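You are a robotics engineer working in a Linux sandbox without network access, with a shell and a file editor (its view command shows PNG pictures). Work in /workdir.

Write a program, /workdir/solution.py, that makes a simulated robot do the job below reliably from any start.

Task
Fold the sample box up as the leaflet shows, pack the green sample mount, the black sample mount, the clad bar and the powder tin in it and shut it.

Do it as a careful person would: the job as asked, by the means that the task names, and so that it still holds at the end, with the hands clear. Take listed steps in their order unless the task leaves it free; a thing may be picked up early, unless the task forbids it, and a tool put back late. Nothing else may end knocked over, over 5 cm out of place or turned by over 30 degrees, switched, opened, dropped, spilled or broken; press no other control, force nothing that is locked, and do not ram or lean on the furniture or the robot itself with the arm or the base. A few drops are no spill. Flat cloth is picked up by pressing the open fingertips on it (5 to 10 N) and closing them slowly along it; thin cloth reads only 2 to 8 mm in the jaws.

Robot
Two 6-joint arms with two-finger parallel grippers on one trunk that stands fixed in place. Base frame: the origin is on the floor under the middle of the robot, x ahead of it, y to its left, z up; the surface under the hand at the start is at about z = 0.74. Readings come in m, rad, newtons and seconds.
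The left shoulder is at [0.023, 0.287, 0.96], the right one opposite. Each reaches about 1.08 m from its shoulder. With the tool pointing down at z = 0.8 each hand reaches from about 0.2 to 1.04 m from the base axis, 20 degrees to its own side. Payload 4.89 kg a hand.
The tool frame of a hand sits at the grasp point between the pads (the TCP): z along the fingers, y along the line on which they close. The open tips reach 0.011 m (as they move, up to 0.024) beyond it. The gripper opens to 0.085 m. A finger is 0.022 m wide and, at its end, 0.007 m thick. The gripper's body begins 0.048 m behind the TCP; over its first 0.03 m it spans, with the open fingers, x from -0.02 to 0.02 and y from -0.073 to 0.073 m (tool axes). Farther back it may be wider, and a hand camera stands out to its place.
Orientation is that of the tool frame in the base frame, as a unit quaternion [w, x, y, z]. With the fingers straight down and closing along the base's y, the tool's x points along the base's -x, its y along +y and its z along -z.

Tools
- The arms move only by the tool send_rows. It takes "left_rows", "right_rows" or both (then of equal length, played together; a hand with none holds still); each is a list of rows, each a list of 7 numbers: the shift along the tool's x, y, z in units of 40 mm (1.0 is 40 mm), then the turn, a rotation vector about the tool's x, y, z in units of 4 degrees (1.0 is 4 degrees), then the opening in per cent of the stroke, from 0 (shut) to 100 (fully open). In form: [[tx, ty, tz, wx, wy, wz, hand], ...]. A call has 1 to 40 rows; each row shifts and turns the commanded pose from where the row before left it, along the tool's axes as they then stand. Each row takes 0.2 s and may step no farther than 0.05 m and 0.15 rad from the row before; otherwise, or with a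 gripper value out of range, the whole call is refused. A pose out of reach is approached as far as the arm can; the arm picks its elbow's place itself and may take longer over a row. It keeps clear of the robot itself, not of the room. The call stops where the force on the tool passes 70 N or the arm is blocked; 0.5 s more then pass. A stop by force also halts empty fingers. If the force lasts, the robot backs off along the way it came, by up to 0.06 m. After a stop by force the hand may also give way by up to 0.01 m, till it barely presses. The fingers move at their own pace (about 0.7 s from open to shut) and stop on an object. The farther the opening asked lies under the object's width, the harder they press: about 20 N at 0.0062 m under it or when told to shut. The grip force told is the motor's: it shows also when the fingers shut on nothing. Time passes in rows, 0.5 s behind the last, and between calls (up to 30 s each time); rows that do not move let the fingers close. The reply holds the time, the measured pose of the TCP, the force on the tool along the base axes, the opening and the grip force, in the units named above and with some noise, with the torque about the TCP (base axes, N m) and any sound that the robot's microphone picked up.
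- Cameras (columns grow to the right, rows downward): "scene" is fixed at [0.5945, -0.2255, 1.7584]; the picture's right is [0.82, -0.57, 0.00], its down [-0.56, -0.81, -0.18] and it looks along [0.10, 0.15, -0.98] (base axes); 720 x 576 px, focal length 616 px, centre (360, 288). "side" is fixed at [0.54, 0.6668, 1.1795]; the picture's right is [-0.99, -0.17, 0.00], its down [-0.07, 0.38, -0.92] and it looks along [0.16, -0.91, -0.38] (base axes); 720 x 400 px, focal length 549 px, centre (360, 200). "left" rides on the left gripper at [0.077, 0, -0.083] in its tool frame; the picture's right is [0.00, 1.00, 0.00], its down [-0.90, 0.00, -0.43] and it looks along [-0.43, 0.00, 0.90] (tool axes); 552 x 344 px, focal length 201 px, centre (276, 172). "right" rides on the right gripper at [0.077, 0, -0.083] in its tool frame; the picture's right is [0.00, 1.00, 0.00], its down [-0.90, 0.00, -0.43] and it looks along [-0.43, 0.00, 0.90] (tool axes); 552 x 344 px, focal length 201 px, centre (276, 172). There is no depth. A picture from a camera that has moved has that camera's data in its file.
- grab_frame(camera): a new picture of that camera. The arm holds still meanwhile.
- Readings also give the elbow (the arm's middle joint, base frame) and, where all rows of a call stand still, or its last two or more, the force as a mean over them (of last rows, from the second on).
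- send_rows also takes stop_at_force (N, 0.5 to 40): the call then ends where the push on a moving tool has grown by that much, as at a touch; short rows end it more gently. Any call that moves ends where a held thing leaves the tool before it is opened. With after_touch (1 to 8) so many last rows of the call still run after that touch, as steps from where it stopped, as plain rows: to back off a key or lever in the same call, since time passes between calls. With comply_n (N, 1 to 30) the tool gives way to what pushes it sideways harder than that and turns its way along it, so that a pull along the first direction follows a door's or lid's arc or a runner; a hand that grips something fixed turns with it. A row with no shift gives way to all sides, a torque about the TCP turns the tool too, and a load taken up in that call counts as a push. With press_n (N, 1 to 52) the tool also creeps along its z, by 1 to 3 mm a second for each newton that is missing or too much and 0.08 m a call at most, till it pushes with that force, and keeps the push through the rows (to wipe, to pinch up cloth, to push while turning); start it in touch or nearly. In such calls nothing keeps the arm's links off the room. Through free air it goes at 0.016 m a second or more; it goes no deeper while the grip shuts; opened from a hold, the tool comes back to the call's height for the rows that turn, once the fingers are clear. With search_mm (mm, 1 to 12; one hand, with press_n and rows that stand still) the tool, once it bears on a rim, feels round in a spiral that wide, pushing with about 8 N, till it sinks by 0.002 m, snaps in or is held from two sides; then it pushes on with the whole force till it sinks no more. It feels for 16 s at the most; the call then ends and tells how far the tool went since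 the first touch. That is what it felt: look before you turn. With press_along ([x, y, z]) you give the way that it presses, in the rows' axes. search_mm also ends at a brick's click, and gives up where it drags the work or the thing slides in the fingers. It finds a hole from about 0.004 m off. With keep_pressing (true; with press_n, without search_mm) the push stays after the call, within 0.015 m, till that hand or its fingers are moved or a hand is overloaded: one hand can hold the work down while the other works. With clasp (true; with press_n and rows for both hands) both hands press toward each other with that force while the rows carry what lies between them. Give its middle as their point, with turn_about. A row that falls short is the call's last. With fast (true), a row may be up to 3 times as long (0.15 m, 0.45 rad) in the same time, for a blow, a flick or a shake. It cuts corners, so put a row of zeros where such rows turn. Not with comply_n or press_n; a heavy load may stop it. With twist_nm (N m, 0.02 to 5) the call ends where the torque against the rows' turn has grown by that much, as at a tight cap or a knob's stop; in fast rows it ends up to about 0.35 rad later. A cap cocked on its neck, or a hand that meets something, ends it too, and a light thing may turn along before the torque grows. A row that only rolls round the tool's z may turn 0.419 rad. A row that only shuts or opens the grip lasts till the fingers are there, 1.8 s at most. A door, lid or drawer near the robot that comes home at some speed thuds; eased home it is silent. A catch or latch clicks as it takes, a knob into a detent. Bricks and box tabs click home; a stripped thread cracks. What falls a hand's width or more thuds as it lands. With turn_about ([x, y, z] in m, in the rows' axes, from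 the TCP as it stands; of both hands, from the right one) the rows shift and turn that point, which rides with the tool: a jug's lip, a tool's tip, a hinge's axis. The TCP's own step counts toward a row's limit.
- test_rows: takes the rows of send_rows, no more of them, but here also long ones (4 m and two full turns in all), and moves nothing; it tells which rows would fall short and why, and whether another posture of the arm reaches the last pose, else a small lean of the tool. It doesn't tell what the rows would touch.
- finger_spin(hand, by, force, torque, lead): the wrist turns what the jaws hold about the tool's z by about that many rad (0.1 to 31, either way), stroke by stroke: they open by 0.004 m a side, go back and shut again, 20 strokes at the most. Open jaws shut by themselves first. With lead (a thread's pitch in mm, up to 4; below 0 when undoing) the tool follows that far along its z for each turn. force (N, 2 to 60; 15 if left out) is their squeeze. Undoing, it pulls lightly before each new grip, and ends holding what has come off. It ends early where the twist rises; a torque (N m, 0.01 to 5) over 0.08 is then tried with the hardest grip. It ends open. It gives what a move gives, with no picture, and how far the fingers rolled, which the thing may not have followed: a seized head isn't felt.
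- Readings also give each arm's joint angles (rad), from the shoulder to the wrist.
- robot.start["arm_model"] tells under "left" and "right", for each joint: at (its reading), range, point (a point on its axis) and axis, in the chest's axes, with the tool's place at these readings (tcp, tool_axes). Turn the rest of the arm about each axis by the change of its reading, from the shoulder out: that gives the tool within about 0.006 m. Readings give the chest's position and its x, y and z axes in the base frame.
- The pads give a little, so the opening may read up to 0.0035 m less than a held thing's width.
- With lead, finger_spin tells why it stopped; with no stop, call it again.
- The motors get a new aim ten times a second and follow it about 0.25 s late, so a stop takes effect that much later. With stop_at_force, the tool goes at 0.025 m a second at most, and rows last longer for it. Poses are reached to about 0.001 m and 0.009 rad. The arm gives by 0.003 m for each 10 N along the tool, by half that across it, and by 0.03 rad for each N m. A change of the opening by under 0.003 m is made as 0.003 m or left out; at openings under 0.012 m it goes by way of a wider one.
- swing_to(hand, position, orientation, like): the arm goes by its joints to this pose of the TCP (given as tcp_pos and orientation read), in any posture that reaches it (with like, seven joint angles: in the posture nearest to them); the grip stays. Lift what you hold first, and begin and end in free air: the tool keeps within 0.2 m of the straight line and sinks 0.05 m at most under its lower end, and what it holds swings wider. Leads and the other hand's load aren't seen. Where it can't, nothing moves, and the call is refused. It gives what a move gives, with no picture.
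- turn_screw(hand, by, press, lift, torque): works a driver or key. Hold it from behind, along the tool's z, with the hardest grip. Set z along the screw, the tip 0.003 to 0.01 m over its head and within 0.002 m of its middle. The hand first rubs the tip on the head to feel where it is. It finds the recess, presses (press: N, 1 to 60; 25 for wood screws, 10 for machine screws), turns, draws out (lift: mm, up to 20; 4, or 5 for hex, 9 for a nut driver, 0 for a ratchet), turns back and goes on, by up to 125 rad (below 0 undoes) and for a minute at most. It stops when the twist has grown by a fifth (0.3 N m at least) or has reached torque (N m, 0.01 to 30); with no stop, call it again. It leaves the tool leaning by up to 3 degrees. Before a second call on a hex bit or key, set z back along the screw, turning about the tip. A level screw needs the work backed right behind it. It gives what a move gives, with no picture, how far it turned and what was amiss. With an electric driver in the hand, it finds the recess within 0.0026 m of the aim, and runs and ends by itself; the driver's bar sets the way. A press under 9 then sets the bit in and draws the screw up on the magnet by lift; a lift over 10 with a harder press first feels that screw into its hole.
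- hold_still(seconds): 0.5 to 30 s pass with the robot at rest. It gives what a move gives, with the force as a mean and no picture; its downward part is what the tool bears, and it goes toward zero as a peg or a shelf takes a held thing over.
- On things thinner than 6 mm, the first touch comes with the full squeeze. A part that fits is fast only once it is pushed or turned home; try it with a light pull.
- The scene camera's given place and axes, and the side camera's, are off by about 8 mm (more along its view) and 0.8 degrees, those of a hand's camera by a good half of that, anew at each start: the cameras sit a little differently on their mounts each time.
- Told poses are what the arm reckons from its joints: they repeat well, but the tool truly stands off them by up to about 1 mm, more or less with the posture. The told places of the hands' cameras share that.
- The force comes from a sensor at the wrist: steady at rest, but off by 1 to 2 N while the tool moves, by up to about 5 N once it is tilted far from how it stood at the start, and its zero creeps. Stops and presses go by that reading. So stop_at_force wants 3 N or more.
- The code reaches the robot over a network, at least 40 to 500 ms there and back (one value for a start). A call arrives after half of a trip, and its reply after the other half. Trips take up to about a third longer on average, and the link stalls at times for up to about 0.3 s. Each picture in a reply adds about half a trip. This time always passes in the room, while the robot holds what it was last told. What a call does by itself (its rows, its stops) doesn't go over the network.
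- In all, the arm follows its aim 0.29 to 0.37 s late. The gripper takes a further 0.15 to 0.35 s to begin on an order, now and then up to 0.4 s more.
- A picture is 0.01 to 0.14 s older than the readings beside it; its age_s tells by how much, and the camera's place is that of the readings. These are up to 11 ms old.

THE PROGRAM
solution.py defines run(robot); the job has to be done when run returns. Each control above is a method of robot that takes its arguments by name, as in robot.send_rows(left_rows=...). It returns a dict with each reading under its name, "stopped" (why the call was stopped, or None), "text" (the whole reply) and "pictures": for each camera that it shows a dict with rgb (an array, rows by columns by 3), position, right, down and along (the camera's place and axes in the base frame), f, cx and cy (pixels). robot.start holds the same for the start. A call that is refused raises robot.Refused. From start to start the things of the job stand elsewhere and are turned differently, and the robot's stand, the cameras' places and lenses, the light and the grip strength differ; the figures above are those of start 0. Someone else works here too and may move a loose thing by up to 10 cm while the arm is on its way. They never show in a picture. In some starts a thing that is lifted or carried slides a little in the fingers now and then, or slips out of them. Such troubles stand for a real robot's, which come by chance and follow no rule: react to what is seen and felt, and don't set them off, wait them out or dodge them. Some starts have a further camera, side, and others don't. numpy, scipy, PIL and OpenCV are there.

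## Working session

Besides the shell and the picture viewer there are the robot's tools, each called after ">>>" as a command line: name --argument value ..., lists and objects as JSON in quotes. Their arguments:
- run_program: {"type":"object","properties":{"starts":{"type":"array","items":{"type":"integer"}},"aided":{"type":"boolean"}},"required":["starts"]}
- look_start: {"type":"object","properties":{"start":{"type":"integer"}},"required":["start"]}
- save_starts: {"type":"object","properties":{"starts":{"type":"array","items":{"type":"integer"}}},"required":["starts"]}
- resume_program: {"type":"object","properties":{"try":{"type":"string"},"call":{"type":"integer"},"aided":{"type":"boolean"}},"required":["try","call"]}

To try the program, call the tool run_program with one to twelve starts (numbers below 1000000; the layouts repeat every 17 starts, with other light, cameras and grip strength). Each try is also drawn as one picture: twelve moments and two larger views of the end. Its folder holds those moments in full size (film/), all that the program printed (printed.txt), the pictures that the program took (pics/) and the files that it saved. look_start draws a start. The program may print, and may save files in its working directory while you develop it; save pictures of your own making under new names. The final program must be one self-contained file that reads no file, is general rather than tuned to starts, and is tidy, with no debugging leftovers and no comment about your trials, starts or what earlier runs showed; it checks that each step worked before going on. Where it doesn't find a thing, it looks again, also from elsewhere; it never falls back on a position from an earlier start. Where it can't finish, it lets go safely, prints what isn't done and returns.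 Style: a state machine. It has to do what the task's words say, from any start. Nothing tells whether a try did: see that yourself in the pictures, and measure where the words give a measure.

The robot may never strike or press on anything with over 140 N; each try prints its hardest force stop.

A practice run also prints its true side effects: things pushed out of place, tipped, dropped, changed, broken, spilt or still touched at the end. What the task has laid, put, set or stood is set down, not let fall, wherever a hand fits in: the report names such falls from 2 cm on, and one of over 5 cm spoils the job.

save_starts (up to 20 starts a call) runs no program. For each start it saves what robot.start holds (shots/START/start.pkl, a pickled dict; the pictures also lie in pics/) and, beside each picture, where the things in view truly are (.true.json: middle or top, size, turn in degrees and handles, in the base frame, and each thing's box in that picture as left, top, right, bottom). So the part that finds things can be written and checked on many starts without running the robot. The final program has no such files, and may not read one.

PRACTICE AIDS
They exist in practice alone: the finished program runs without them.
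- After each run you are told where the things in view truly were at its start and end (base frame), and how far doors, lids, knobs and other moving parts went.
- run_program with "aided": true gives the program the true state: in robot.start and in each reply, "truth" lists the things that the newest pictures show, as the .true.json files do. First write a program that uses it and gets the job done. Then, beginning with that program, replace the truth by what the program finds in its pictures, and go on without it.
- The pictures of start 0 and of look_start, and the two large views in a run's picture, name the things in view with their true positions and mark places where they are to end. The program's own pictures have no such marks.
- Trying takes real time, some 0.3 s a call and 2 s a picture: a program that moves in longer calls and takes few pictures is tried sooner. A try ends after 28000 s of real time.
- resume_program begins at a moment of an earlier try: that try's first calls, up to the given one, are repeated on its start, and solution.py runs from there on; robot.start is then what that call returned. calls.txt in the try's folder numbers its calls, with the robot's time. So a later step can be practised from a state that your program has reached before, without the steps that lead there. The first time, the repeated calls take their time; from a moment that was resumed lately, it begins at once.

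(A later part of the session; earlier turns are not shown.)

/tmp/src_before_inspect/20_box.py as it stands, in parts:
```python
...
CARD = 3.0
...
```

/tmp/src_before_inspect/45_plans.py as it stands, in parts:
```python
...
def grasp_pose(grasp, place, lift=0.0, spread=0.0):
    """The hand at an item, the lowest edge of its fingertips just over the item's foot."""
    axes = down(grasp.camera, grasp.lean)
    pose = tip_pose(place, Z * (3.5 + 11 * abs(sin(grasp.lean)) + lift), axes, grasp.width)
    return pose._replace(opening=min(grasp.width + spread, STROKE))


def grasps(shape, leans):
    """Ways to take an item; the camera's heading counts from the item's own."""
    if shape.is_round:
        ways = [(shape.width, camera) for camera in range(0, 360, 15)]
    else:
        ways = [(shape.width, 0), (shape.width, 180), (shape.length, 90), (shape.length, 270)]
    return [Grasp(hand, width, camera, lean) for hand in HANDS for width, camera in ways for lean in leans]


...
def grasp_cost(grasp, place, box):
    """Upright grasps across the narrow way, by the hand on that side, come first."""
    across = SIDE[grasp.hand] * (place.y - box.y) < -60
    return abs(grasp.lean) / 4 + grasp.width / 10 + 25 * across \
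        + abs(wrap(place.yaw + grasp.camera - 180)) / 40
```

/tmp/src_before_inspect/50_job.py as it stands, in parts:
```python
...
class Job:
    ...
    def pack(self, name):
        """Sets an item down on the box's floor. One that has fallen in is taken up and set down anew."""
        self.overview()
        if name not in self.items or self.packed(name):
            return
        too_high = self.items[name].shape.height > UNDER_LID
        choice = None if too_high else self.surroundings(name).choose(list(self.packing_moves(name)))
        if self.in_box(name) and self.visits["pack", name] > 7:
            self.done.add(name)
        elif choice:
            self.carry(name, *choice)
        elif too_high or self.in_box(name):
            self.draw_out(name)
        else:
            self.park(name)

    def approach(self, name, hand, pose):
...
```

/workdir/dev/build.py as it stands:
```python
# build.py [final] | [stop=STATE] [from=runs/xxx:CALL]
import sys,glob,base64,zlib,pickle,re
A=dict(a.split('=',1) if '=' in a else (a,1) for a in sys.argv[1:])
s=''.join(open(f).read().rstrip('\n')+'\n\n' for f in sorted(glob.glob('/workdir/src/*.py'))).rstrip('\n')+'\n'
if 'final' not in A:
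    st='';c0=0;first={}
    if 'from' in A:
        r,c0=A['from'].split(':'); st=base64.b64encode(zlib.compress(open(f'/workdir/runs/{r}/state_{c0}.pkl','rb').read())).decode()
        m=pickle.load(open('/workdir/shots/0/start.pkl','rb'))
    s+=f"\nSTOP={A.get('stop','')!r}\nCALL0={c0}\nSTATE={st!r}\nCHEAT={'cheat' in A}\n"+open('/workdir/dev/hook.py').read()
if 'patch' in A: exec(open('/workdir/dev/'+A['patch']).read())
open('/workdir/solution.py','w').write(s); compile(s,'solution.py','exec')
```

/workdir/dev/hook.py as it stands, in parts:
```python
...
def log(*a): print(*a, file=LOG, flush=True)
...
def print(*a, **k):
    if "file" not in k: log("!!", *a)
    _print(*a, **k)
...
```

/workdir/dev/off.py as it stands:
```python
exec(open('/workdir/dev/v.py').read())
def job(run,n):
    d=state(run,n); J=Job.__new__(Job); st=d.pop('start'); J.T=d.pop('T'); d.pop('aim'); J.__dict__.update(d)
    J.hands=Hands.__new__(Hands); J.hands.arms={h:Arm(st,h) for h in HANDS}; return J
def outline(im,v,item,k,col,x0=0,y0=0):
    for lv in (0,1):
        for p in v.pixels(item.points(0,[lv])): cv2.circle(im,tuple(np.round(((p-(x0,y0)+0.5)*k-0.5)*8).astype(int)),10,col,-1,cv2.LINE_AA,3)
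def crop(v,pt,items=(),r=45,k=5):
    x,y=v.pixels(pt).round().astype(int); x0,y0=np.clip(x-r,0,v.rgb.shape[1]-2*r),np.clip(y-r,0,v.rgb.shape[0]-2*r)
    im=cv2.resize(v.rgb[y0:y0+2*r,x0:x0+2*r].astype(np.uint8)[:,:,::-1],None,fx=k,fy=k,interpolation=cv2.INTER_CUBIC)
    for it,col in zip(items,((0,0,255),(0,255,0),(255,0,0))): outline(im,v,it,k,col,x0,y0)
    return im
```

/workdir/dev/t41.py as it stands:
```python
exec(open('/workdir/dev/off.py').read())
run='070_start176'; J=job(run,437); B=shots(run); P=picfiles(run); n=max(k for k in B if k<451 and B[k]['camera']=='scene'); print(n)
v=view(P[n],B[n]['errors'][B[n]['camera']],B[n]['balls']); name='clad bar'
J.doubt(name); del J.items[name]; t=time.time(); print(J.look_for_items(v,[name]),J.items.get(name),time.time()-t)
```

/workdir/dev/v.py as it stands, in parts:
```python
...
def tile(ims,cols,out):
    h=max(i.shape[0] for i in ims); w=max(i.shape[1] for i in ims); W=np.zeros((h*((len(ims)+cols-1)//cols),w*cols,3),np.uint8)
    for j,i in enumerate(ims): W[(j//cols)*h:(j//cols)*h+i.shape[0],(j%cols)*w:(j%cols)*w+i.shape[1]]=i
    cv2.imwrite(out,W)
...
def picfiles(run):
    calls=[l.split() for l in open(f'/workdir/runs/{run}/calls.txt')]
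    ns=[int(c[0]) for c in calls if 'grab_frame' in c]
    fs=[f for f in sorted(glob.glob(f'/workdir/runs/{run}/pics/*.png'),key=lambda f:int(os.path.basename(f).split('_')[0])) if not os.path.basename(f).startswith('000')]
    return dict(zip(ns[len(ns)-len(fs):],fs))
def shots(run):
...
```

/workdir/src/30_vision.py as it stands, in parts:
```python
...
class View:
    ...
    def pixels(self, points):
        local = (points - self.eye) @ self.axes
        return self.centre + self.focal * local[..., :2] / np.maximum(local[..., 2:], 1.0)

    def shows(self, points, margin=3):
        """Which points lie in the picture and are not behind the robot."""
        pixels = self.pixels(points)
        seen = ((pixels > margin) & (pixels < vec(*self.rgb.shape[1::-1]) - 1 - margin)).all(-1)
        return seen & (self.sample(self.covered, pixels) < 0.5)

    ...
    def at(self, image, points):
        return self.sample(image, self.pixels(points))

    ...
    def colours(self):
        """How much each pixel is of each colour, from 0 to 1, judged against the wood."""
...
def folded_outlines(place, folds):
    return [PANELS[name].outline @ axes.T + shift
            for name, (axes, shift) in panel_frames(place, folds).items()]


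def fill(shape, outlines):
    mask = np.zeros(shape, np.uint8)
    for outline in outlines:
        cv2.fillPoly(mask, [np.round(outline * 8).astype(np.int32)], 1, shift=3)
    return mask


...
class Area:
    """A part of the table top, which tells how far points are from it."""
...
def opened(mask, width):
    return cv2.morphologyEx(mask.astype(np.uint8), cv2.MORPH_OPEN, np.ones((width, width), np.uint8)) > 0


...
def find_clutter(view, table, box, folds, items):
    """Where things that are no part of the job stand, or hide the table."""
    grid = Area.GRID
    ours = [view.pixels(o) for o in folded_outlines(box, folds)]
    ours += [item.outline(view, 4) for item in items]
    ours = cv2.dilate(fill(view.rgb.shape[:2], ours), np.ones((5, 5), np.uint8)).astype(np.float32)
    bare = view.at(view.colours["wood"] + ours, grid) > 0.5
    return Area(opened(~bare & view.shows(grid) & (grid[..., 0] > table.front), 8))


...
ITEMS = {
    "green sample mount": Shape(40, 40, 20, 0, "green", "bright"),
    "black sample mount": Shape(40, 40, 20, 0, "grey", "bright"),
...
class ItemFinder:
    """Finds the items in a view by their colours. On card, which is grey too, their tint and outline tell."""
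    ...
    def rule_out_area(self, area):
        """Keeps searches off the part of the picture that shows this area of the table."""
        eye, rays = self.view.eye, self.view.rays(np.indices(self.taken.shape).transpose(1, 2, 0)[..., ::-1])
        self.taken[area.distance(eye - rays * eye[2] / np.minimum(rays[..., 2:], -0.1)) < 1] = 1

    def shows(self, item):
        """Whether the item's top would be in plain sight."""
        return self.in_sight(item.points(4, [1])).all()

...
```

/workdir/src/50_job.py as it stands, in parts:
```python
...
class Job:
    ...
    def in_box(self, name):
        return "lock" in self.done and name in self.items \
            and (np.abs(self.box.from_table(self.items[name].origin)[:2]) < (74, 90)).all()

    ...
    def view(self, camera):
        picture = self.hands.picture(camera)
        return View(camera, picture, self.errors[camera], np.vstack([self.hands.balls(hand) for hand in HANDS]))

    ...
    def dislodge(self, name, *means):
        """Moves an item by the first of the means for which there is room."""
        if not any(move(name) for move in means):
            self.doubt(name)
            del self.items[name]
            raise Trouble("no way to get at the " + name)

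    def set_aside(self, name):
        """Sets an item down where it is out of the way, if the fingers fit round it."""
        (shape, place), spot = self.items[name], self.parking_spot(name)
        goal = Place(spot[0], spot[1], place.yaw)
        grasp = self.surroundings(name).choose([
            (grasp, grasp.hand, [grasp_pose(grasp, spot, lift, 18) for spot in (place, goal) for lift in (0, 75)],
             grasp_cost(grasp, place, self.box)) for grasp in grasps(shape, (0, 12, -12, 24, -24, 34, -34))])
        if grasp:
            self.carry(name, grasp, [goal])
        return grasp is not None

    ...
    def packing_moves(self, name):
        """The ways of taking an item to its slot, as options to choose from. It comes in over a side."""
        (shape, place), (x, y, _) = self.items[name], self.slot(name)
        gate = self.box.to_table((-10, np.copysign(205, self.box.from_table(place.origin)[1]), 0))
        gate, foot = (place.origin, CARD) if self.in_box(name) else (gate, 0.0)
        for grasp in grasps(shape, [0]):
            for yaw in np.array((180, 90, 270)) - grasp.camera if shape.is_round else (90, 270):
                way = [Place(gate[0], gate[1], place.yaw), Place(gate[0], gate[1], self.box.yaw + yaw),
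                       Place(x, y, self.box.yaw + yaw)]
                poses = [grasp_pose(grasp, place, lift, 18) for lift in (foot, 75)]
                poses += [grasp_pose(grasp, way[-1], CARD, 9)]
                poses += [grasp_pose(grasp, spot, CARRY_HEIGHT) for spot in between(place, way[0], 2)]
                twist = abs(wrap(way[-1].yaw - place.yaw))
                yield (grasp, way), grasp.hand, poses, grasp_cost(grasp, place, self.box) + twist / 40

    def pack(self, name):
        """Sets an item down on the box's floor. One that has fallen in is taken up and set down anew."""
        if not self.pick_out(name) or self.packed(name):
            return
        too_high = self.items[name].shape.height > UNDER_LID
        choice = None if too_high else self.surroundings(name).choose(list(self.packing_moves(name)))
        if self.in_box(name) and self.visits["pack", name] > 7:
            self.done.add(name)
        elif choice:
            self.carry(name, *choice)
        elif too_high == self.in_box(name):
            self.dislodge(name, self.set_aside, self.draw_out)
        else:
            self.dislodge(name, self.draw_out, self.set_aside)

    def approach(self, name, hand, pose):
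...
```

```bash
cd /workdir && cut -c1-230 runs/071_start221/log.txt | sed 's/ true .*//; s/sample mount//g' | head -75
```

```text
== after #368 next ('pack', 'black ') box [ 598.5 -143.1    5.8] cpu 1
#369 870s  |l [-211.6 567.4 235.9] e[1.1 0.1 0.1] F[0 -1 0] o0.0 |r [-308. -186.5 235.1] e[0.7 0.3 -0.7] F[0 0 0] o0.0 rfe:90 iw:86 wt:93 fw:89 bw:37 rs:90 rbe:89 ls:90 lbe:90 l:19 lfe:90 lw:66 rw:66 lf:66
   look#370 match 0.81 doubt 0.20 moved [ 0.  -0.6] -0.0 miss [-0.5 -0.7] -0.2 bw 39/37
   items#370 scene powde [ 898.  -356.5    0. ] miss 1.1 clad  [ 645.  -395.5   89. ] miss 2.7 green [ 571.2 -112.3    5.8] miss 0.9 black[side] [613.  -83.6  -2. ] miss 1.2
#371 876s  |l [50.8 55.7 109.2] e[0.6 0.4 -0.8] F[1 0 -1] o0.0 
#373 881s  |l [-211.4 567.2 236.3] e[1.3 -0.7 0.5] F[1 0 0] o0.0 
   carry black  ('left', 36.800000000000004, 90, 12) [613.  53.   6.]
#374 886s  |l [20.1 60.1 84. ] e[0. 0.2 0.3] F[0 0 0] o55.2 
#376 889s  |l [20.6 58. 43. ] e[0.2 -0.4 -0.7] F[1 0 -1] o55.2 
#377 891s s |l [21.1 57.9 20.4] e[0.7 -0.5 8.7] F[0 0 1] o55.2 stopped in row 7 (left hand): the force on the tool changed by as much 
!! pack black : the fingers came down on something
#378 893s  |l [20.9 58.6 23.6] e[-0.1 0.  0.4] F[0 0 0] o68.8 
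#379 895s  |l [21.2 58.8 60.6] e[0.1 0.2 0.8] F[0 0 0] o69.2 
#380 896s  |r [-308.1 -185.9 235. ] e[-0. -0.1 0.2] F[0 -1 1] o0.0 
#381 901s  |l [-212.3 568.  236.2] e[0.2 0.1 0.4] F[0 0 0] o0.0 |r [-307.9 -186.  235.9] e[0.8 0.2 0.1] F[0 0 0] o0.0 
#383 907s  |l [50.2 198.5 211. ] e[0. -0.5 0. ] F[0 0 0] o0.0 |r [10.6 -198.3 211.5] e[0.6 0.6 0.5] F[0 -1 0] o0.0 
   look#386 match 0.74 doubt 0.11 moved [-0.   0.5] 0.0 miss [-0.6 -0.2] -0.2 bw 39/37
   items#386 scene powde [ 898.  -356.5    0. ] miss 1.1 clad  [ 645.  -395.5   89. ] miss 2.7 green [ 571.2 -111.8    5.8] miss 0.2 black[side] [612. -84.  -2.] miss 2.2
== after #386 next ('pack', 'black ') box [ 598.4 -143.2    5.8] cpu 7
#387 916s  |l [-212.4 567.6 236.9] e[0. 0.1 1.1] F[0 0 0] o0.0 |r [-308.2 -185.7 235.9] e[0.5 1. 0.1] F[0 -1 1] o0.0 
   look#388 match 0.82 doubt 0.20 moved [ 0.  -0.5] 0.0 miss [-0.5 -0.7] -0.2 bw 39/37
   items#388 scene powde [ 898.  -356.5    0. ] miss 1.1 clad  [ 645.5 -395.5   90. ] miss 2.9 green [ 571.2 -112.3    5.8] miss 0.3 black[side] [612. -84.  -2.] miss 2.2
#389 922s  |l [49.4 54.5 110.3] e[-0.1 -0.6 0.3] F[1 0 0] o0.0 
#391 928s  |l [-212.3 567.6 236.5] e[0.2 -0.3 0.7] F[2 0 0] o0.0 
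   draw_out black 
#392 932s  |r [20.9 60.1 103.3] e[0.6 0.7 1.3] F[-1 0 0] o0.0 
#394 935s s |r [20.2 62.4 61.4] e[0.5 -0.  0.5] F[-1 0 1] o0.0 
#395 938s s |r [20.3 62.6 45.1] e[0.6 0.2 28.2] F[-1 1 2] o0.0 stopped in row 8 (right hand): the force on the tool changed by as muc 
#396 939s  |r [20.5 62.6 45.1] e[-0. -0.1 3.3] F[-2 0 8] o0.0 
#397 941s  |r [21.2 30.6 42. ] e[-0. -0.1 0.3] F[-1 0 0] o0.0 
#398 943s  |r [20.5 30.5 92.3] e[-0.7 -0.2 0.6] F[-1 0 0] o0.0 
== after #398 next ('find_items',) box [ 598.5 -143.7    5.8] cpu 9
#399 947s  |l [-212.3 567.8 236.7] e[0.1 -0.1 0.9] F[1 0 0] o0.0 |r [-311. -185.8 234.5] e[-2.3 0.3 -1.3] F[0 0 1] o0.0 
#400 948s  |r [-308.4 -186.8 235.4] e[0.3 -0.6 -0.4] F[0 0 0] o0.0 
   look#401 match 0.82 doubt 0.20 moved [-0.  0.] -0.0 miss [-0.5 -0.7] -0.3 bw 39/37
   items#401 scene powde [ 898.  -356.5    0. ] miss 1.1 clad  [ 645.  -395.5   89. ] miss 2.7 green [ 571.2 -112.3    5.7] miss 0.3 black[flip] [ 616. -109.    0.] miss 1.0
== after #401 next ('pack', 'black ') box [ 598.5 -143.7    5.7] cpu 10
#402 952s  |l [-212.4 567.9 236.7] e[0.1 -0.  0.9] F[1 0 0] o0.0 |r [-308.4 -187.  235.5] e[0.2 -0.7 -0.3] F[0 0 0] o0.0 
   look#403 match 0.81 doubt 0.20 moved [0. 0.] 0.0 miss [-0.5 -0.7] -0.3 bw 39/37
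   items#403 scene powde [ 897.5 -357.     0. ] miss 0.5 clad  [ 645.  -395.5   89. ] miss 2.7 green [ 571.2 -112.3    5.7] miss 0.3 black[flip] [ 616.5 -109.     0. ] miss 0.5
#404 958s  |l [49.6 28.5 111.6] e[-1.8 -1.2 1.6] F[1 0 1] o0.0 
#405 960s  |l [51.2 30.2 110.5] e[0. 0.4 0.5] F[1 0 1] o0.0 
#407 965s  |l [-212.9 567.2 235.7] e[-0.3 -0.7 -0.1] F[0 0 0] o0.0 
   carry black  ('left', 40, 165, 0) [ 624.9 -106.8   20.7]
#408 972s  |l [22.3 31.5 81.6] e[-0.1 -0.5 -0.1] F[0 0 0] o58.4 
#410 974s  |l [21. 33.6 41.5] e[-0.4 1.2 -0.2] F[0 0 0] o58.4 
#411 976s s |l [21.2 33.5 9.3] e[-0.2 1.2 -0.4] F[0 0 1] o58.4 
#412 979s  |l [21.3 33.6 5.9] e[-0.2 1.3 -0.5] F[1 0 0] o39.2 
#413 981s  |l [29.9 34.6 52.3] e[-0.1 0.5 -0.1] F[1 1 -1] o39.2 
#414 984s s |l [29.9 34.5 19.6] e[-0.1 0.4 -0.8] F[1 0 0] o39.2 
#415 986s s |l [29.9 34.7 5.9] e[-0.1 0.5 3.5] F[1 1 1] o39.2 stopped in row 6 (left hand): the force on the tool changed by as much 
#416 988s  |l [29.8 34.7 7.4] e[0.1 0.1 0.4] F[0 0 0] o49.2 
#417 990s  |l [29.7 34.6 67.7] e[-0.  0.  0.7] F[0 0 0] o49.2 
== after #417 next ('pack', 'clad bar') box [ 598.5 -143.7    5.7] cpu 13
#418 995s  |l [-214.4 568.1 234. ] e[-1.8 0.4 -1.8] F[1 1 0] o0.0 |r [-308.4 -186.8 235.6] e[0.2 -0.5 -0.2] F[0 0 0] o0.0 
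#419 996s  |l [-211.9 568.7 236. ] e[0.7 0.7 0.2] F[1 0 -1] o0.0 
   look#420 match 0.82 doubt 0.20 moved [ 0. -0.] -0.0 miss [-0.5 -0.7] -0.3 bw 39/37
   items#420 scene powde [ 898.  -356.5    0. ] miss 1.1 clad  [ 645.  -395.5   89. ] miss 2.7 green [ 571.2 -112.2    5.7] miss 0.3 black[flip] [ 624.9 -106.8   20.7] miss 0.9
   carry clad bar ('right', 28, 180, 0) [ 633.7 -174.3   95.7]
#421 1002s  |r [21.3 -254.9  79.6] e[0.1 0.2 -1. ] F[0 0 1] o46.4 
#423 1004s  |r [20. -253.7  40.8] e[-0.2 0.4 0.2] F[0 0 1] o46.4 
#424 1007s s |r [20.1 -254.2  6. ] e[-0. -0.1 0.4] F[0 0 1] o46.4 
#425 1009s  |r [20.2 -254.3  4. ] e[0.1 -0.1 0.5] F[0 0 1] o28.0 
#426 1014s  |r [31.5 -33.9 52.9] e[-0.5 0.1 0.4] F[0 0 -2] o28.0 
#427 1016s s |r [31.9 -34.1 20.4] e[-0. -0.1 -0.1] F[0 0 -1] o28.0 
#428 1018s s |r [32.3 -34.2  7. ] e[0.4 -0.2 4.5] F[0 0 -1] o28.0 stopped in row 6 (right hand): the force on the tool changed by as muc 
#429 1020s  |r [32.4 -34.1  8. ] e[0. -0.1 -0.2] F[0 0 1] o37.6 
#430 1022s  |r [32.3 -34.1 68.2] e[-0.2 0.1 -0. ] F[0 0 0] o37.6 
== after #430 next ('pack', 'powder tin') box [ 598.5 -143.7    5.7] cpu 14
#431 1027s  |l [-211.9 568.5 236.1] e[0.8 0.6 0.3] F[1 1 1] o0.0 |r [-309.3 -185.  235. ] e[-0.7 1.4 -0.8] F[0 0 0] o0.0 
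   look#432 match 0.84 doubt 0.19 moved [ 0. -0.] 0.0 miss [-0.5 -0.7] -0.2 bw 39/37
   items#432 scene powde [ 898.  -356.5    0. ] miss 1.1 green [ 571.2 -112.3    5.8] miss 0.3 black[flip] [ 624.9 -106.8   20.8] miss 0.8 clad  [ 633.8 -174.3   95.8] miss 1.3
   carry powder tin ('right', 47, 180, 0) [ 579.4 -178.3    5.8]
#433 1034s  |r [276.3 -242.1  81.9] e[-0.4 -0.2 -0.4] F[0 -1 1] o64.8 
#435 1036s  |r [274.9 -242.1  42.2] e[-0.1 -0.1 -0.1] F[0 -1 1] o64.8 
```

```bash
cd /workdir && python3 - <<'E'
p='src/50_job.py'; s=open(p).read()
old='''        elif too_high == self.in_box(name):
            self.dislodge(name, self.set_aside, self.draw_out)
        else:
            self.dislodge(name, self.draw_out, self.set_aside)
'''
s=s.replace(old,'''        elif too_high or self.in_box(name):
            self.dislodge(name, self.draw_out, self.set_aside)
        else:
            self.dislodge(name, self.set_aside, self.draw_out)
''')
open(p,'w').write(s)
E
cat >> dev/t41.py <<'E'
F=ItemFinder(v,J.box,J.folds); F.rule_out_area(J.fixtures); it=J.items[name]
a=crop(v,it.origin,[it],r=60); v.rgb[...,0]=np.where(F.taken>0,255,v.rgb[...,0]); v.rgb[...,1]=np.where(v.covered>0.5,200,v.rgb[...,1]); tile([a,crop(v,it.origin,[it],r=60)],2,'/workdir/a.png')
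E
python3 dev/t41.py
```

```text
449
True Item(shape=Shape(length=28, width=18, height=60, mirror=0, colour='grey', face='plain'), place=Place(x=np.float64(687.0), y=np.float64(276.5), yaw=np.float64(78.0))) 2.949528217315674
```

View /workdir/a.png

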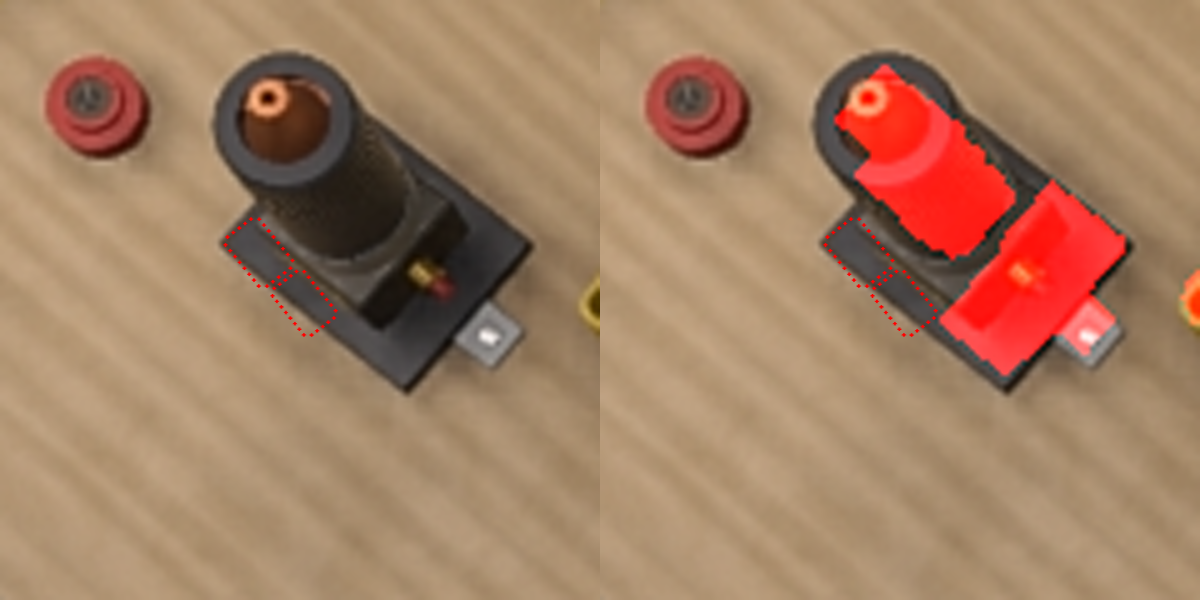

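```bash
cd /workdir && cat > dev/t42.py <<'E'
exec(open('/workdir/dev/off.py').read())
def clutter2(view,table,box,folds,items,k):
    grid=Area.GRID
    ours=[view.pixels(o) for o in folded_outlines(box,folds)]+[i.outline(view,4) for i in items]
    ours=cv2.dilate(fill(view.rgb.shape[:2],ours),np.ones((5,5),np.uint8)).astype(np.float32)
    bare=view.at(view.colours['wood']+ours,grid)>0.5
    if k: bare=opened(bare,k)
    return Area(opened(~bare&view.shows(grid)&(grid[...,0]>table.front),8))
ims=[]
runs=[r for r in sorted(os.listdir('/workdir/runs')) if r[:3] in('062','063','064','070') and os.path.exists(f'/workdir/runs/{r}/shots.pkl')]
print(len(runs))
for run in runs:
    cs=sorted(int(f[6:-4]) for f in os.listdir(f'/workdir/runs/{run}') if f.startswith('state_'))
    if cs[0]!=0 or len(cs)<3: continue
    try: J=job(run,cs[1])
    except Exception as e: continue
    if J.table is None: continue
    B=shots(run); P=picfiles(run); n=max(k for k in B if k<=cs[1] and B[k]['camera']=='scene'); v=view(P[n],J.errors['scene'],B[n]['balls'])
    A=[clutter2(v,J.table,J.box,J.folds,J.items.values(),k) for k in (0,3)]
    M=[]
    for a in A:
        F=ItemFinder(v,J.box,J.folds); F.rule_out_area(a); M.append(F.taken>0)
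    im=v.rgb.copy(); im[M[0]]=im[M[0]]*0.5+(127,0,0); d=M[1]&~M[0]; im[d]=im[d]*0.3+(0,178,178)
    ims.append(cv2.resize(im[:450,60:660,::-1].astype(np.uint8),None,fx=0.7,fy=0.7,interpolation=cv2.INTER_AREA))
tile(ims[:16],4,'/workdir/a.png')
E
python3 dev/t42.py; python3 dev/build.py from=070_start189:450 stop="pack clad"
```

```text
11
```

View /workdir/a.png

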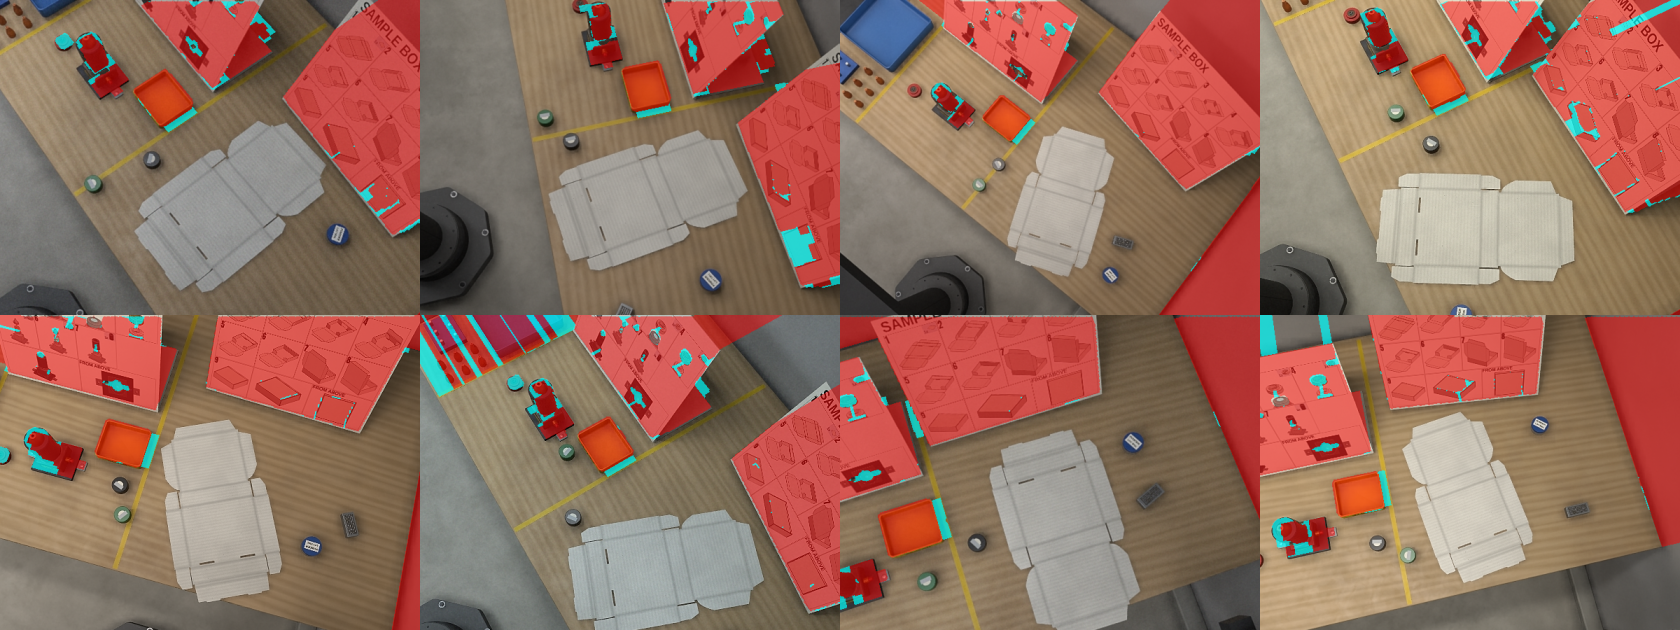

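>>> resume_program --try "070_start189" --call 450 --aided true

```text
start 189: the program ran to its end; ended at 986 s after 16 calls; force stops 0; side effects: none; picture: runs/072_start189/film.png
truly, at the start (base frame, m): sample box middle [0.758, -0.214, 0.741], turned -112.0 degrees; green sample mount middle [0.767, 0.147, 0.75], turned 20.0 degrees; sample box inside top [0.759, -0.214, 0.743], turned -112.0 degrees; black sample mount middle [0.692, -0.015, 0.75], turned -55.0 degrees; clad bar middle [0.674, -0.387, 0.749], turned -23.0 degrees; powder tin middle [0.852, -0.468, 0.752], turned -11.0 degrees; sample box right side middle [0.715, -0.316, 0.741], turned to 0.0 degrees (shut 90.0, open 0.0); sample box right front ear middle [0.625, -0.279, 0.741], turned to 0.0 degrees (shut 90.0, open 0.0); sample box right back ear middle [0.804, -0.352, 0.741], turned to 0.0 degrees (shut 90.0, open 0.0); outer cone middle [0.78, 0.265, 0.876], turned -90.0 degrees; union nut middle [0.78, 0.265, 0.839], turned -90.0 degrees; sample box front wall middle [0.669, -0.177, 0.741], turned to -0.0 degrees (shut 90.0, open 0.0); sample box wall top middle [0.647, -0.168, 0.741], turned to 0.0 degrees (shut 90.0, open 0.0); sample box right lid wing middle [0.894, -0.38, 0.741], turned to 0.0 degrees (shut 90.0, open 0.0); sample box inner wall middle [0.627, -0.16, 0.741], turned to 0.0 degrees (shut 90.0, open 0.0); sample box left front ear middle [0.71, -0.074, 0.741], turned to 0.0 degrees (shut 90.0, open 0.0)
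truly, at the end (base frame, m): sample box middle [0.652, -0.229, 0.741], turned -86.0 degrees; green sample mount middle [0.622, -0.196, 0.753], turned 39.0 degrees; sample box inside top [0.653, -0.228, 0.743], turned -86.0 degrees; black sample mount middle [0.668, -0.114, 0.75], turned -52.0 degrees; clad bar middle [0.674, -0.387, 0.749], turned -23.0 degrees; powder tin middle [0.852, -0.468, 0.752], turned -11.0 degrees; sample box left side middle [0.645, -0.137, 0.761], turned to 89.6 degrees (shut 90.0, open 0.0); sample box left back ear middle [0.72, -0.154, 0.761], turned to 89.5 degrees (shut 90.0, open 0.0); sample box left lid wing middle [0.783, -0.126, 0.834], turned to 66.4 degrees (shut 90.0, open 0.0); sample box left front ear middle [0.573, -0.167, 0.761], turned to 89.5 degrees (shut 90.0, open 0.0); sample box back wall middle [0.744, -0.222, 0.754], turned to 37.9 degrees (shut 90.0, open 0.0); sample box wall top middle [0.578, -0.234, 0.781], turned to 88.9 degrees (shut 90.0, open 0.0); sample box inner wall middle [0.582, -0.234, 0.762], turned to 90.1 degrees (shut 90.0, open 0.0); sample box front wall middle [0.575, -0.234, 0.761], turned to 89.2 degrees (shut 90.0, open 0.0); sample box lid middle [0.799, -0.218, 0.824], turned to 17.5 degrees (shut 90.0, open 0.0); sample box right back ear middle [0.73, -0.292, 0.761], turned to 88.9 degrees (shut 90.0, open 0.0)
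truly, parts that move: sample box right side turns from 90 (shut) to 0 (open) degrees: 0 at the start, -0.1 to 149.8 on the way, 89.6 at the end; sample box right front ear turns from 90 (shut) to 0 (open) degrees: 0 at the start, -42.2 to 152.8 on the way, 89.5 at the end; sample box right back ear turns from 90 (shut) to 0 (open) degrees: 0 at the start, -42.1 to 153 on the way, 88.9 at the end; sample box front wall turns from 90 (shut) to 0 (open) degrees: -0 at the start, -0 to 90.7 on the way, 89.2 at the end; sample box wall top turns from 90 (shut) to 0 (open) degrees: 0 at the start, -0.5 to 98.3 on the way, 88.9 at the end; sample box right lid wing turns from 90 (shut) to 0 (open) degrees: 0 at the start, 0 to 123.7 on the way, 66.3 at the end; sample box inner wall turns from 90 (shut) to 0 (open) degrees: 0 at the start, -0.6 to 109.3 on the way, 90.1 at the end; sample box left front ear turns from 90 (shut) to 0 (open) degrees: 0 at the start, -38.8 to 154 on the way, 89.5 at the end
```

```bash
cd /workdir && cut -c1-230 runs/072_start189/log.txt | sed 's/ true .*//; s/sample mount//g' | head -75
```

```text
== after #451 next ('pack', 'black ') box [ 642.2 -151.1    4.4] cpu 1
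#452 946s  |l [-267.8 573.3 237.2] e[1.3 -0.1 1.4] F[1 -1 0] o0.0 |r [-346.6 -183.5 235. ] e[0.6 -0.8 -0.8] F[0 0 1] o0.0 rfe:90 rs:90 bw:38 rbe:89 fw:89 wt:89 ls:89 iw:90 l:18 lbe:90 lfe:90 rw:66 lw:66 lf:67
   look#453 match 0.91 doubt 0.18 moved [-0.3 -0.1] -0.0 miss [-0.1  0.7] 0.4 bw 37/38
   items#453 scene powde [ 852.  -467.5    0. ] miss 0.5 clad  [ 674.5 -387.5  157. ] miss 0.7 green [ 615.4 -119.2   49.4] miss 0.9 black[side] [657.5 -38.5   2. ] miss 3.5
#454 952s  |l [54.1 109.3 110.5] e[0. 0.4 0.5] F[0 0 1] o0.0 
#456 957s  |l [-267.7 573.6 237.3] e[1.2 0.2 1.5] F[0 0 1] o0.0 
   carry black  ('left', 40, 180, 0) [ 669.2 -115.1    4.4]
#457 963s  |l [28.5 111.7 82.8] e[0.4 0.3 1.3] F[0 0 1] o57.6 
#459 965s  |l [27.4 111.5 41. ] e[0.1 -0.4 -0.5] F[0 0 1] o57.6 
#460 967s s |l [28.1 111.3  5.9] e[0.8 -0.7 -0.6] F[0 0 2] o57.6 
#461 974s  |l [28. 111.2  3.4] e[0.7 -0.7 -0.4] F[-1 1 2] o42.1 
#462 978s  |l [29.7 33.9 51.9] e[-0.5 -0.1 -0.9] F[0 0 -1] o42.1 
#463 981s s |l [30. 34.1 19.9] e[-0.2 0.2 -0.9] F[0 0 0] o42.1 
#464 983s s |l [30.3 33.7 3.4] e[0.2 -0.2 0.6] F[1 -1 3] o42.1 
#465 985s  |l [30.4 33.6 3.9] e[0.3 -0.3 0. ] F[0 -1 1] o49.0 
#466 986s  |l [29.8 34. 62.8] e[-0.3 0.1 -1.1] F[0 0 0] o49.0 
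== after #466 next ('pack', 'clad bar') box [ 641.9 -151.3    4.4] cpu 3
```

```bash
cd /workdir && python3 - <<'E'
p='src/45_plans.py'; s=open(p).read()
old='''def grasps(shape, leans):
'''
s=s.replace(old,'''def grasp_poses(grasp, place, foot=0.0):
    """The poses that need room when an item is taken up or set down: over it, round it and on it."""
    return [grasp_pose(grasp, place, lift, spread) for lift, spread in ((75, 18), (foot, 18), (foot, 0))]


'''+old)
open(p,'w').write(s)
p='src/50_job.py'; s=open(p).read()
old='''            (grasp, grasp.hand, [grasp_pose(grasp, spot, lift, 18) for spot in (place, goal) for lift in (0, 75)],
             grasp_cost(grasp, place, self.box)) for grasp in grasps(shape, (0, 12, -12, 24, -24, 34, -34))])
'''
assert old in s
s=s.replace(old,'''            (grasp, grasp.hand, grasp_poses(grasp, place) + grasp_poses(grasp, goal),
             grasp_cost(grasp, place, self.box)) for grasp in grasps(shape, (0, 12, -12, 24, -24, 34, -34))])
''')
old='''                poses = [grasp_pose(grasp, place, lift, 18) for lift in (foot, 75)]
                poses += [grasp_pose(grasp, way[-1], CARD, 9)]
'''
assert old in s
s=s.replace(old,'''                poses = grasp_poses(grasp, place, foot) + [grasp_pose(grasp, way[-1], CARD, 9)]
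''')
open(p,'w').write(s)
p='src/30_vision.py'; s=open(p).read()
old='''    bare = view.at(view.colours["wood"] + ours, grid) > 0.5
    return Area(opened(~bare & view.shows(grid) & (grid[..., 0] > table.front), 8))
'''
assert old in s
s=s.replace(old,'''    bare, yellow = (view.at(image, grid) > 0.5 for image in (view.colours["wood"] + ours, view.colours["yellow"]))
    bare &= opened(bare | yellow, 3)
    return Area(opened(~bare & view.shows(grid) & (grid[..., 0] > table.front), 8))
''')
open(p,'w').write(s)
s=open('dev/t42.py').read()
s=s.replace("if k: bare=opened(bare,k)","if k: return find_clutter(view,table,box,folds,items)").replace("('062','063','064','070')","('055','056','057','058','059','060','061','062','063','064','070')")
open('dev/t42.py','w').write(s)
E
python3 dev/t42.py; python3 dev/build.py from=070_start189:450 stop="pack clad"
```

```text
23Traceback (most recent call last):
  File "/workdir/dev/t42.py", line 19, in <module>
    A=[clutter2(v,J.table,J.box,J.folds,J.items.values(),k) for k in (0,3)]
       ~~~~~~~~^^^^^^^^^^^^^^^^^^^^^^^^^^^^^^^^^^^^^^^^^^^^
  File "/workdir/dev/t42.py", line 4, in clutter2
    ours=[view.pixels(o) for o in folded_outlines(box,folds)]+[i.outline(view,4) for i in items]
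                                                               ^^^^^^^^^
AttributeError: 'Place' object has no attribute 'outline'
```

View /workdir/a.png

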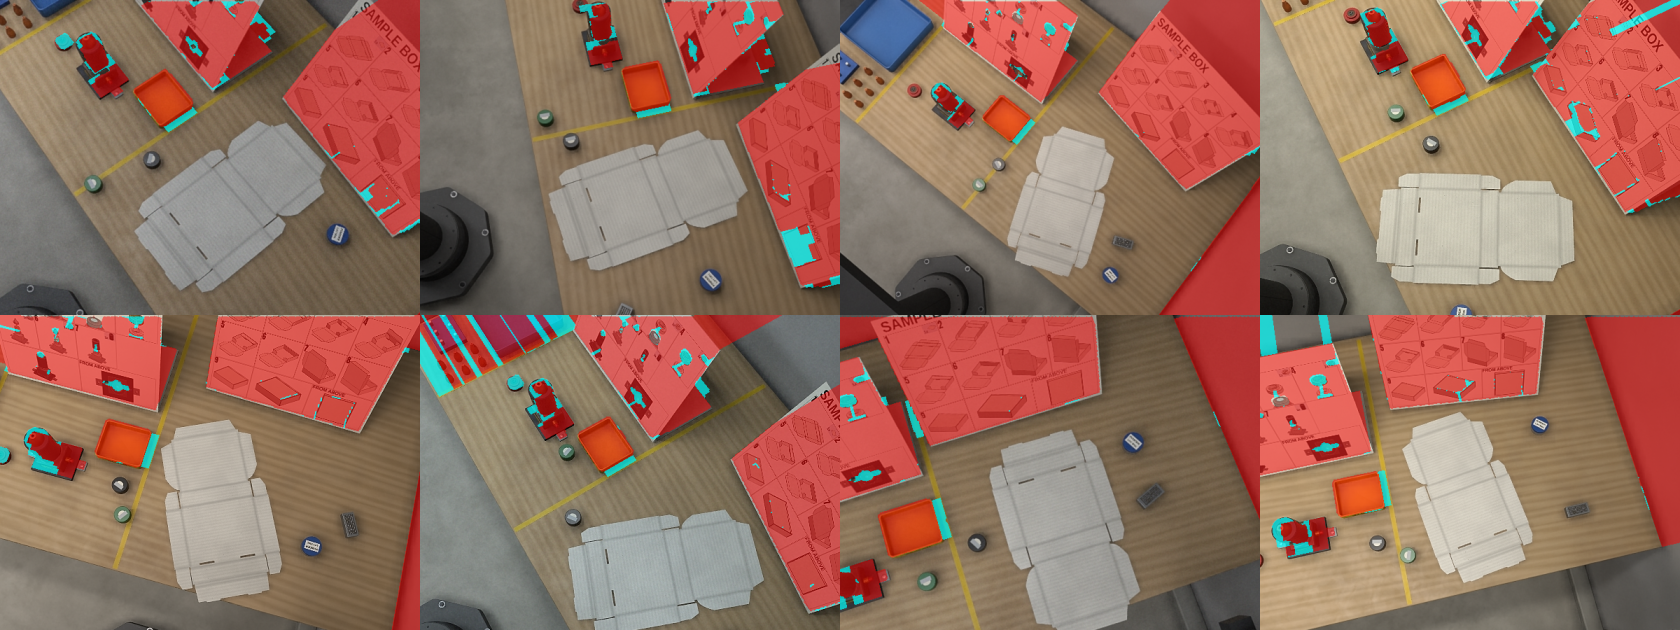

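>>> resume_program --try "070_start189" --call 450 --aided true

```text
start 189: the program ran to its end; ended at 1020 s after 31 calls; force stops 0; side effects: none; picture: runs/073_start189/film.png
truly, at the start (base frame, m): sample box middle [0.758, -0.214, 0.741], turned -112.0 degrees; green sample mount middle [0.767, 0.147, 0.75], turned 20.0 degrees; sample box inside top [0.759, -0.214, 0.743], turned -112.0 degrees; black sample mount middle [0.692, -0.015, 0.75], turned -55.0 degrees; clad bar middle [0.674, -0.387, 0.749], turned -23.0 degrees; powder tin middle [0.852, -0.468, 0.752], turned -11.0 degrees; sample box right side middle [0.715, -0.316, 0.741], turned to 0.0 degrees (shut 90.0, open 0.0); sample box right front ear middle [0.625, -0.279, 0.741], turned to 0.0 degrees (shut 90.0, open 0.0); sample box right back ear middle [0.804, -0.352, 0.741], turned to 0.0 degrees (shut 90.0, open 0.0); outer cone middle [0.78, 0.265, 0.876], turned -90.0 degrees; union nut middle [0.78, 0.265, 0.839], turned -90.0 degrees; sample box front wall middle [0.669, -0.177, 0.741], turned to -0.0 degrees (shut 90.0, open 0.0); sample box wall top middle [0.647, -0.168, 0.741], turned to 0.0 degrees (shut 90.0, open 0.0); sample box right lid wing middle [0.894, -0.38, 0.741], turned to 0.0 degrees (shut 90.0, open 0.0); sample box inner wall middle [0.627, -0.16, 0.741], turned to 0.0 degrees (shut 90.0, open 0.0); sample box left front ear middle [0.71, -0.074, 0.741], turned to 0.0 degrees (shut 90.0, open 0.0)
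truly, at the end (base frame, m): sample box middle [0.642, -0.152, 0.741], turned -86.0 degrees; green sample mount middle [0.615, -0.12, 0.753], turned 41.0 degrees; sample box inside top [0.644, -0.152, 0.743], turned -86.0 degrees; black sample mount middle [0.668, -0.116, 0.753], turned -53.0 degrees; clad bar middle [0.674, -0.387, 0.749], turned -23.0 degrees; powder tin middle [0.852, -0.468, 0.752], turned -11.0 degrees; sample box left back ear middle [0.71, -0.077, 0.761], turned to 89.6 degrees (shut 90.0, open 0.0); sample box left side middle [0.635, -0.061, 0.761], turned to 89.4 degrees (shut 90.0, open 0.0); sample box back wall middle [0.734, -0.145, 0.753], turned to 37.5 degrees (shut 90.0, open 0.0); sample box wall top middle [0.569, -0.158, 0.781], turned to 88.9 degrees (shut 90.0, open 0.0); sample box left lid wing middle [0.774, -0.049, 0.834], turned to 66.4 degrees (shut 90.0, open 0.0); sample box lid middle [0.791, -0.141, 0.824], turned to 17.5 degrees (shut 90.0, open 0.0); sample box inner wall middle [0.573, -0.158, 0.762], turned to 90.1 degrees (shut 90.0, open 0.0); sample box front wall middle [0.566, -0.158, 0.761], turned to 89.2 degrees (shut 90.0, open 0.0); sample box right back ear middle [0.721, -0.216, 0.761], turned to 89.1 degrees (shut 90.0, open 0.0); sample box right side middle [0.65, -0.244, 0.761], turned to 89.6 degrees (shut 90.0, open 0.0)
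truly, parts that move: sample box right side turns from 90 (shut) to 0 (open) degrees: 0 at the start, 0 to 89.6 on the way, 89.6 at the end; sample box right front ear turns from 90 (shut) to 0 (open) degrees: 0 at the start, 0 to 0 on the way, 0 at the end; sample box right back ear turns from 90 (shut) to 0 (open) degrees: 0 at the start, 0 to 89.1 on the way, 89.1 at the end; sample box front wall turns from 90 (shut) to 0 (open) degrees: -0 at the start, -0 to 89.2 on the way, 89.2 at the end; sample box wall top turns from 90 (shut) to 0 (open) degrees: 0 at the start, 0 to 88.9 on the way, 88.9 at the end; sample box right lid wing turns from 90 (shut) to 0 (open) degrees: 0 at the start, 0 to 66.3 on the way, 66.3 at the end; sample box inner wall turns from 90 (shut) to 0 (open) degrees: 0 at the start, 0 to 90.1 on the way, 90.1 at the end; sample box left front ear turns from 90 (shut) to 0 (open) degrees: 0 at the start, 0 to 0 on the way, 0 at the end
```

```bash
cd /workdir && sed -i 's/    if J.table is None: continue/    if J.table is None: continue\n    J.items={n:p if isinstance(p,Item) else Item(ITEMS[n],p) for n,p in J.items.items()}/' dev/t42.py && python3 dev/t42.py; cat > dev/sh.sh <<'E'
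grep -E "^(==|!!|   (items|carry|draw))|stopped in|Traceback|Error" /workdir/runs/$1*/log.txt -h | sed 's/ true .*//; s/sample mount//g; s/the force on the tool.*//' | cut -c1-230
E
python3 dev/build.py from=070_start191:492 stop="pack clad"
```

```text
23
```

View /workdir/a.png

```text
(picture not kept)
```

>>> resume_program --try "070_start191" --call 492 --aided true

```text
start 191: the program ran to its end; ended at 1063 s after 33 calls; force stops 0; side effects: none; picture: runs/074_start191/film.png
truly, at the start (base frame, m): sample box middle [0.664, -0.212, 0.742], turned 88.0 degrees; green sample mount middle [0.588, 0.11, 0.75], turned 97.0 degrees; sample box inside top [0.663, -0.212, 0.743], turned 88.0 degrees; black sample mount middle [0.634, -0.017, 0.75], turned -150.0 degrees; clad bar middle [0.612, -0.418, 0.749], turned -68.0 degrees; powder tin middle [0.741, -0.423, 0.752], turned -152.0 degrees; outer cone middle [0.63, 0.265, 0.876], turned -90.0 degrees; union nut middle [0.63, 0.265, 0.839], turned -90.0 degrees; sample box left lid wing middle [0.472, -0.308, 0.741], turned to 0.0 degrees (shut 90.0, open 0.0); sample box left back ear middle [0.566, -0.32, 0.742], turned to 0.0 degrees (shut 90.0, open 0.0); sample box left side middle [0.661, -0.323, 0.742], turned to -0.0 degrees (shut 90.0, open 0.0); scrap tray middle [0.71, 0.11, 0.752], turned -90.0 degrees; sample box lid middle [0.477, -0.207, 0.741], turned to 0.1 degrees (shut 90.0, open 0.0); sample box back wall middle [0.568, -0.209, 0.742], turned to -0.1 degrees (shut 90.0, open 0.0); sample box lid flap middle [0.39, -0.204, 0.741], turned to -0.0 degrees (shut 90.0, open 0.0); sample box right back ear middle [0.572, -0.098, 0.742], turned to 0.0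 degrees (shut 90.0, open 0.0)
truly, at the end (base frame, m): sample box middle [0.516, -0.142, 0.741], turned -89.0 degrees; green sample mount middle [0.489, -0.11, 0.753], turned 137.0 degrees; sample box inside top [0.518, -0.142, 0.743], turned -89.0 degrees; black sample mount middle [0.545, -0.108, 0.753], turned 93.0 degrees; clad bar middle [0.818, -0.381, 0.749], turned -70.0 degrees; powder tin middle [0.741, -0.423, 0.752], turned -152.0 degrees; sample box left back ear middle [0.588, -0.071, 0.761], turned to 90.0 degrees (shut 90.0, open 0.0); sample box left side middle [0.514, -0.05, 0.761], turned to 89.5 degrees (shut 90.0, open 0.0); sample box back wall middle [0.608, -0.14, 0.753], turned to 36.9 degrees (shut 90.0, open 0.0); sample box wall top middle [0.443, -0.143, 0.781], turned to 90.4 degrees (shut 90.0, open 0.0); sample box inner wall middle [0.446, -0.143, 0.761], turned to 88.5 degrees (shut 90.0, open 0.0); sample box lid middle [0.665, -0.139, 0.823], turned to 17.8 degrees (shut 90.0, open 0.0); sample box left lid wing middle [0.654, -0.046, 0.833], turned to 65.9 degrees (shut 90.0, open 0.0); sample box left front ear middle [0.442, -0.076, 0.761], turned to 89.5 degrees (shut 90.0, open 0.0); sample box front wall middle [0.439, -0.143, 0.761], turned to 89.2 degrees (shut 90.0, open 0.0); sample box right back ear middle [0.591, -0.21, 0.761], turned to 88.0 degrees (shut 90.0, open 0.0)
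truly, parts that move: sample box left lid wing turns from 90 (shut) to 0 (open) degrees: 0 at the start, 0 to 122.7 on the way, 65.9 at the end; sample box left back ear turns from 90 (shut) to 0 (open) degrees: 0 at the start, -41.1 to 154.8 on the way, 90 at the end; sample box left side turns from 90 (shut) to 0 (open) degrees: -0 at the start, -0.1 to 149.5 on the way, 89.5 at the end; sample box lid turns from 90 (shut) to 0 (open) degrees: 0.1 at the start, -0.3 to 46.6 on the way, 17.8 at the end; sample box back wall turns from 90 (shut) to 0 (open) degrees: -0.1 at the start, -0.3 to 47.2 on the way, 36.9 at the end; sample box lid flap turns from 90 (shut) to 0 (open) degrees: -0 at the start, -0 to 118.8 on the way, 68.1 at the end; sample box right back ear turns from 90 (shut) to 0 (open) degrees: 0 at the start, -45.8 to 150.8 on the way, 88 at the end; sample box right lid wing turns from 90 (shut) to 0 (open) degrees: 0 at the start, 0 to 123.8 on the way, 65.5 at the end
```

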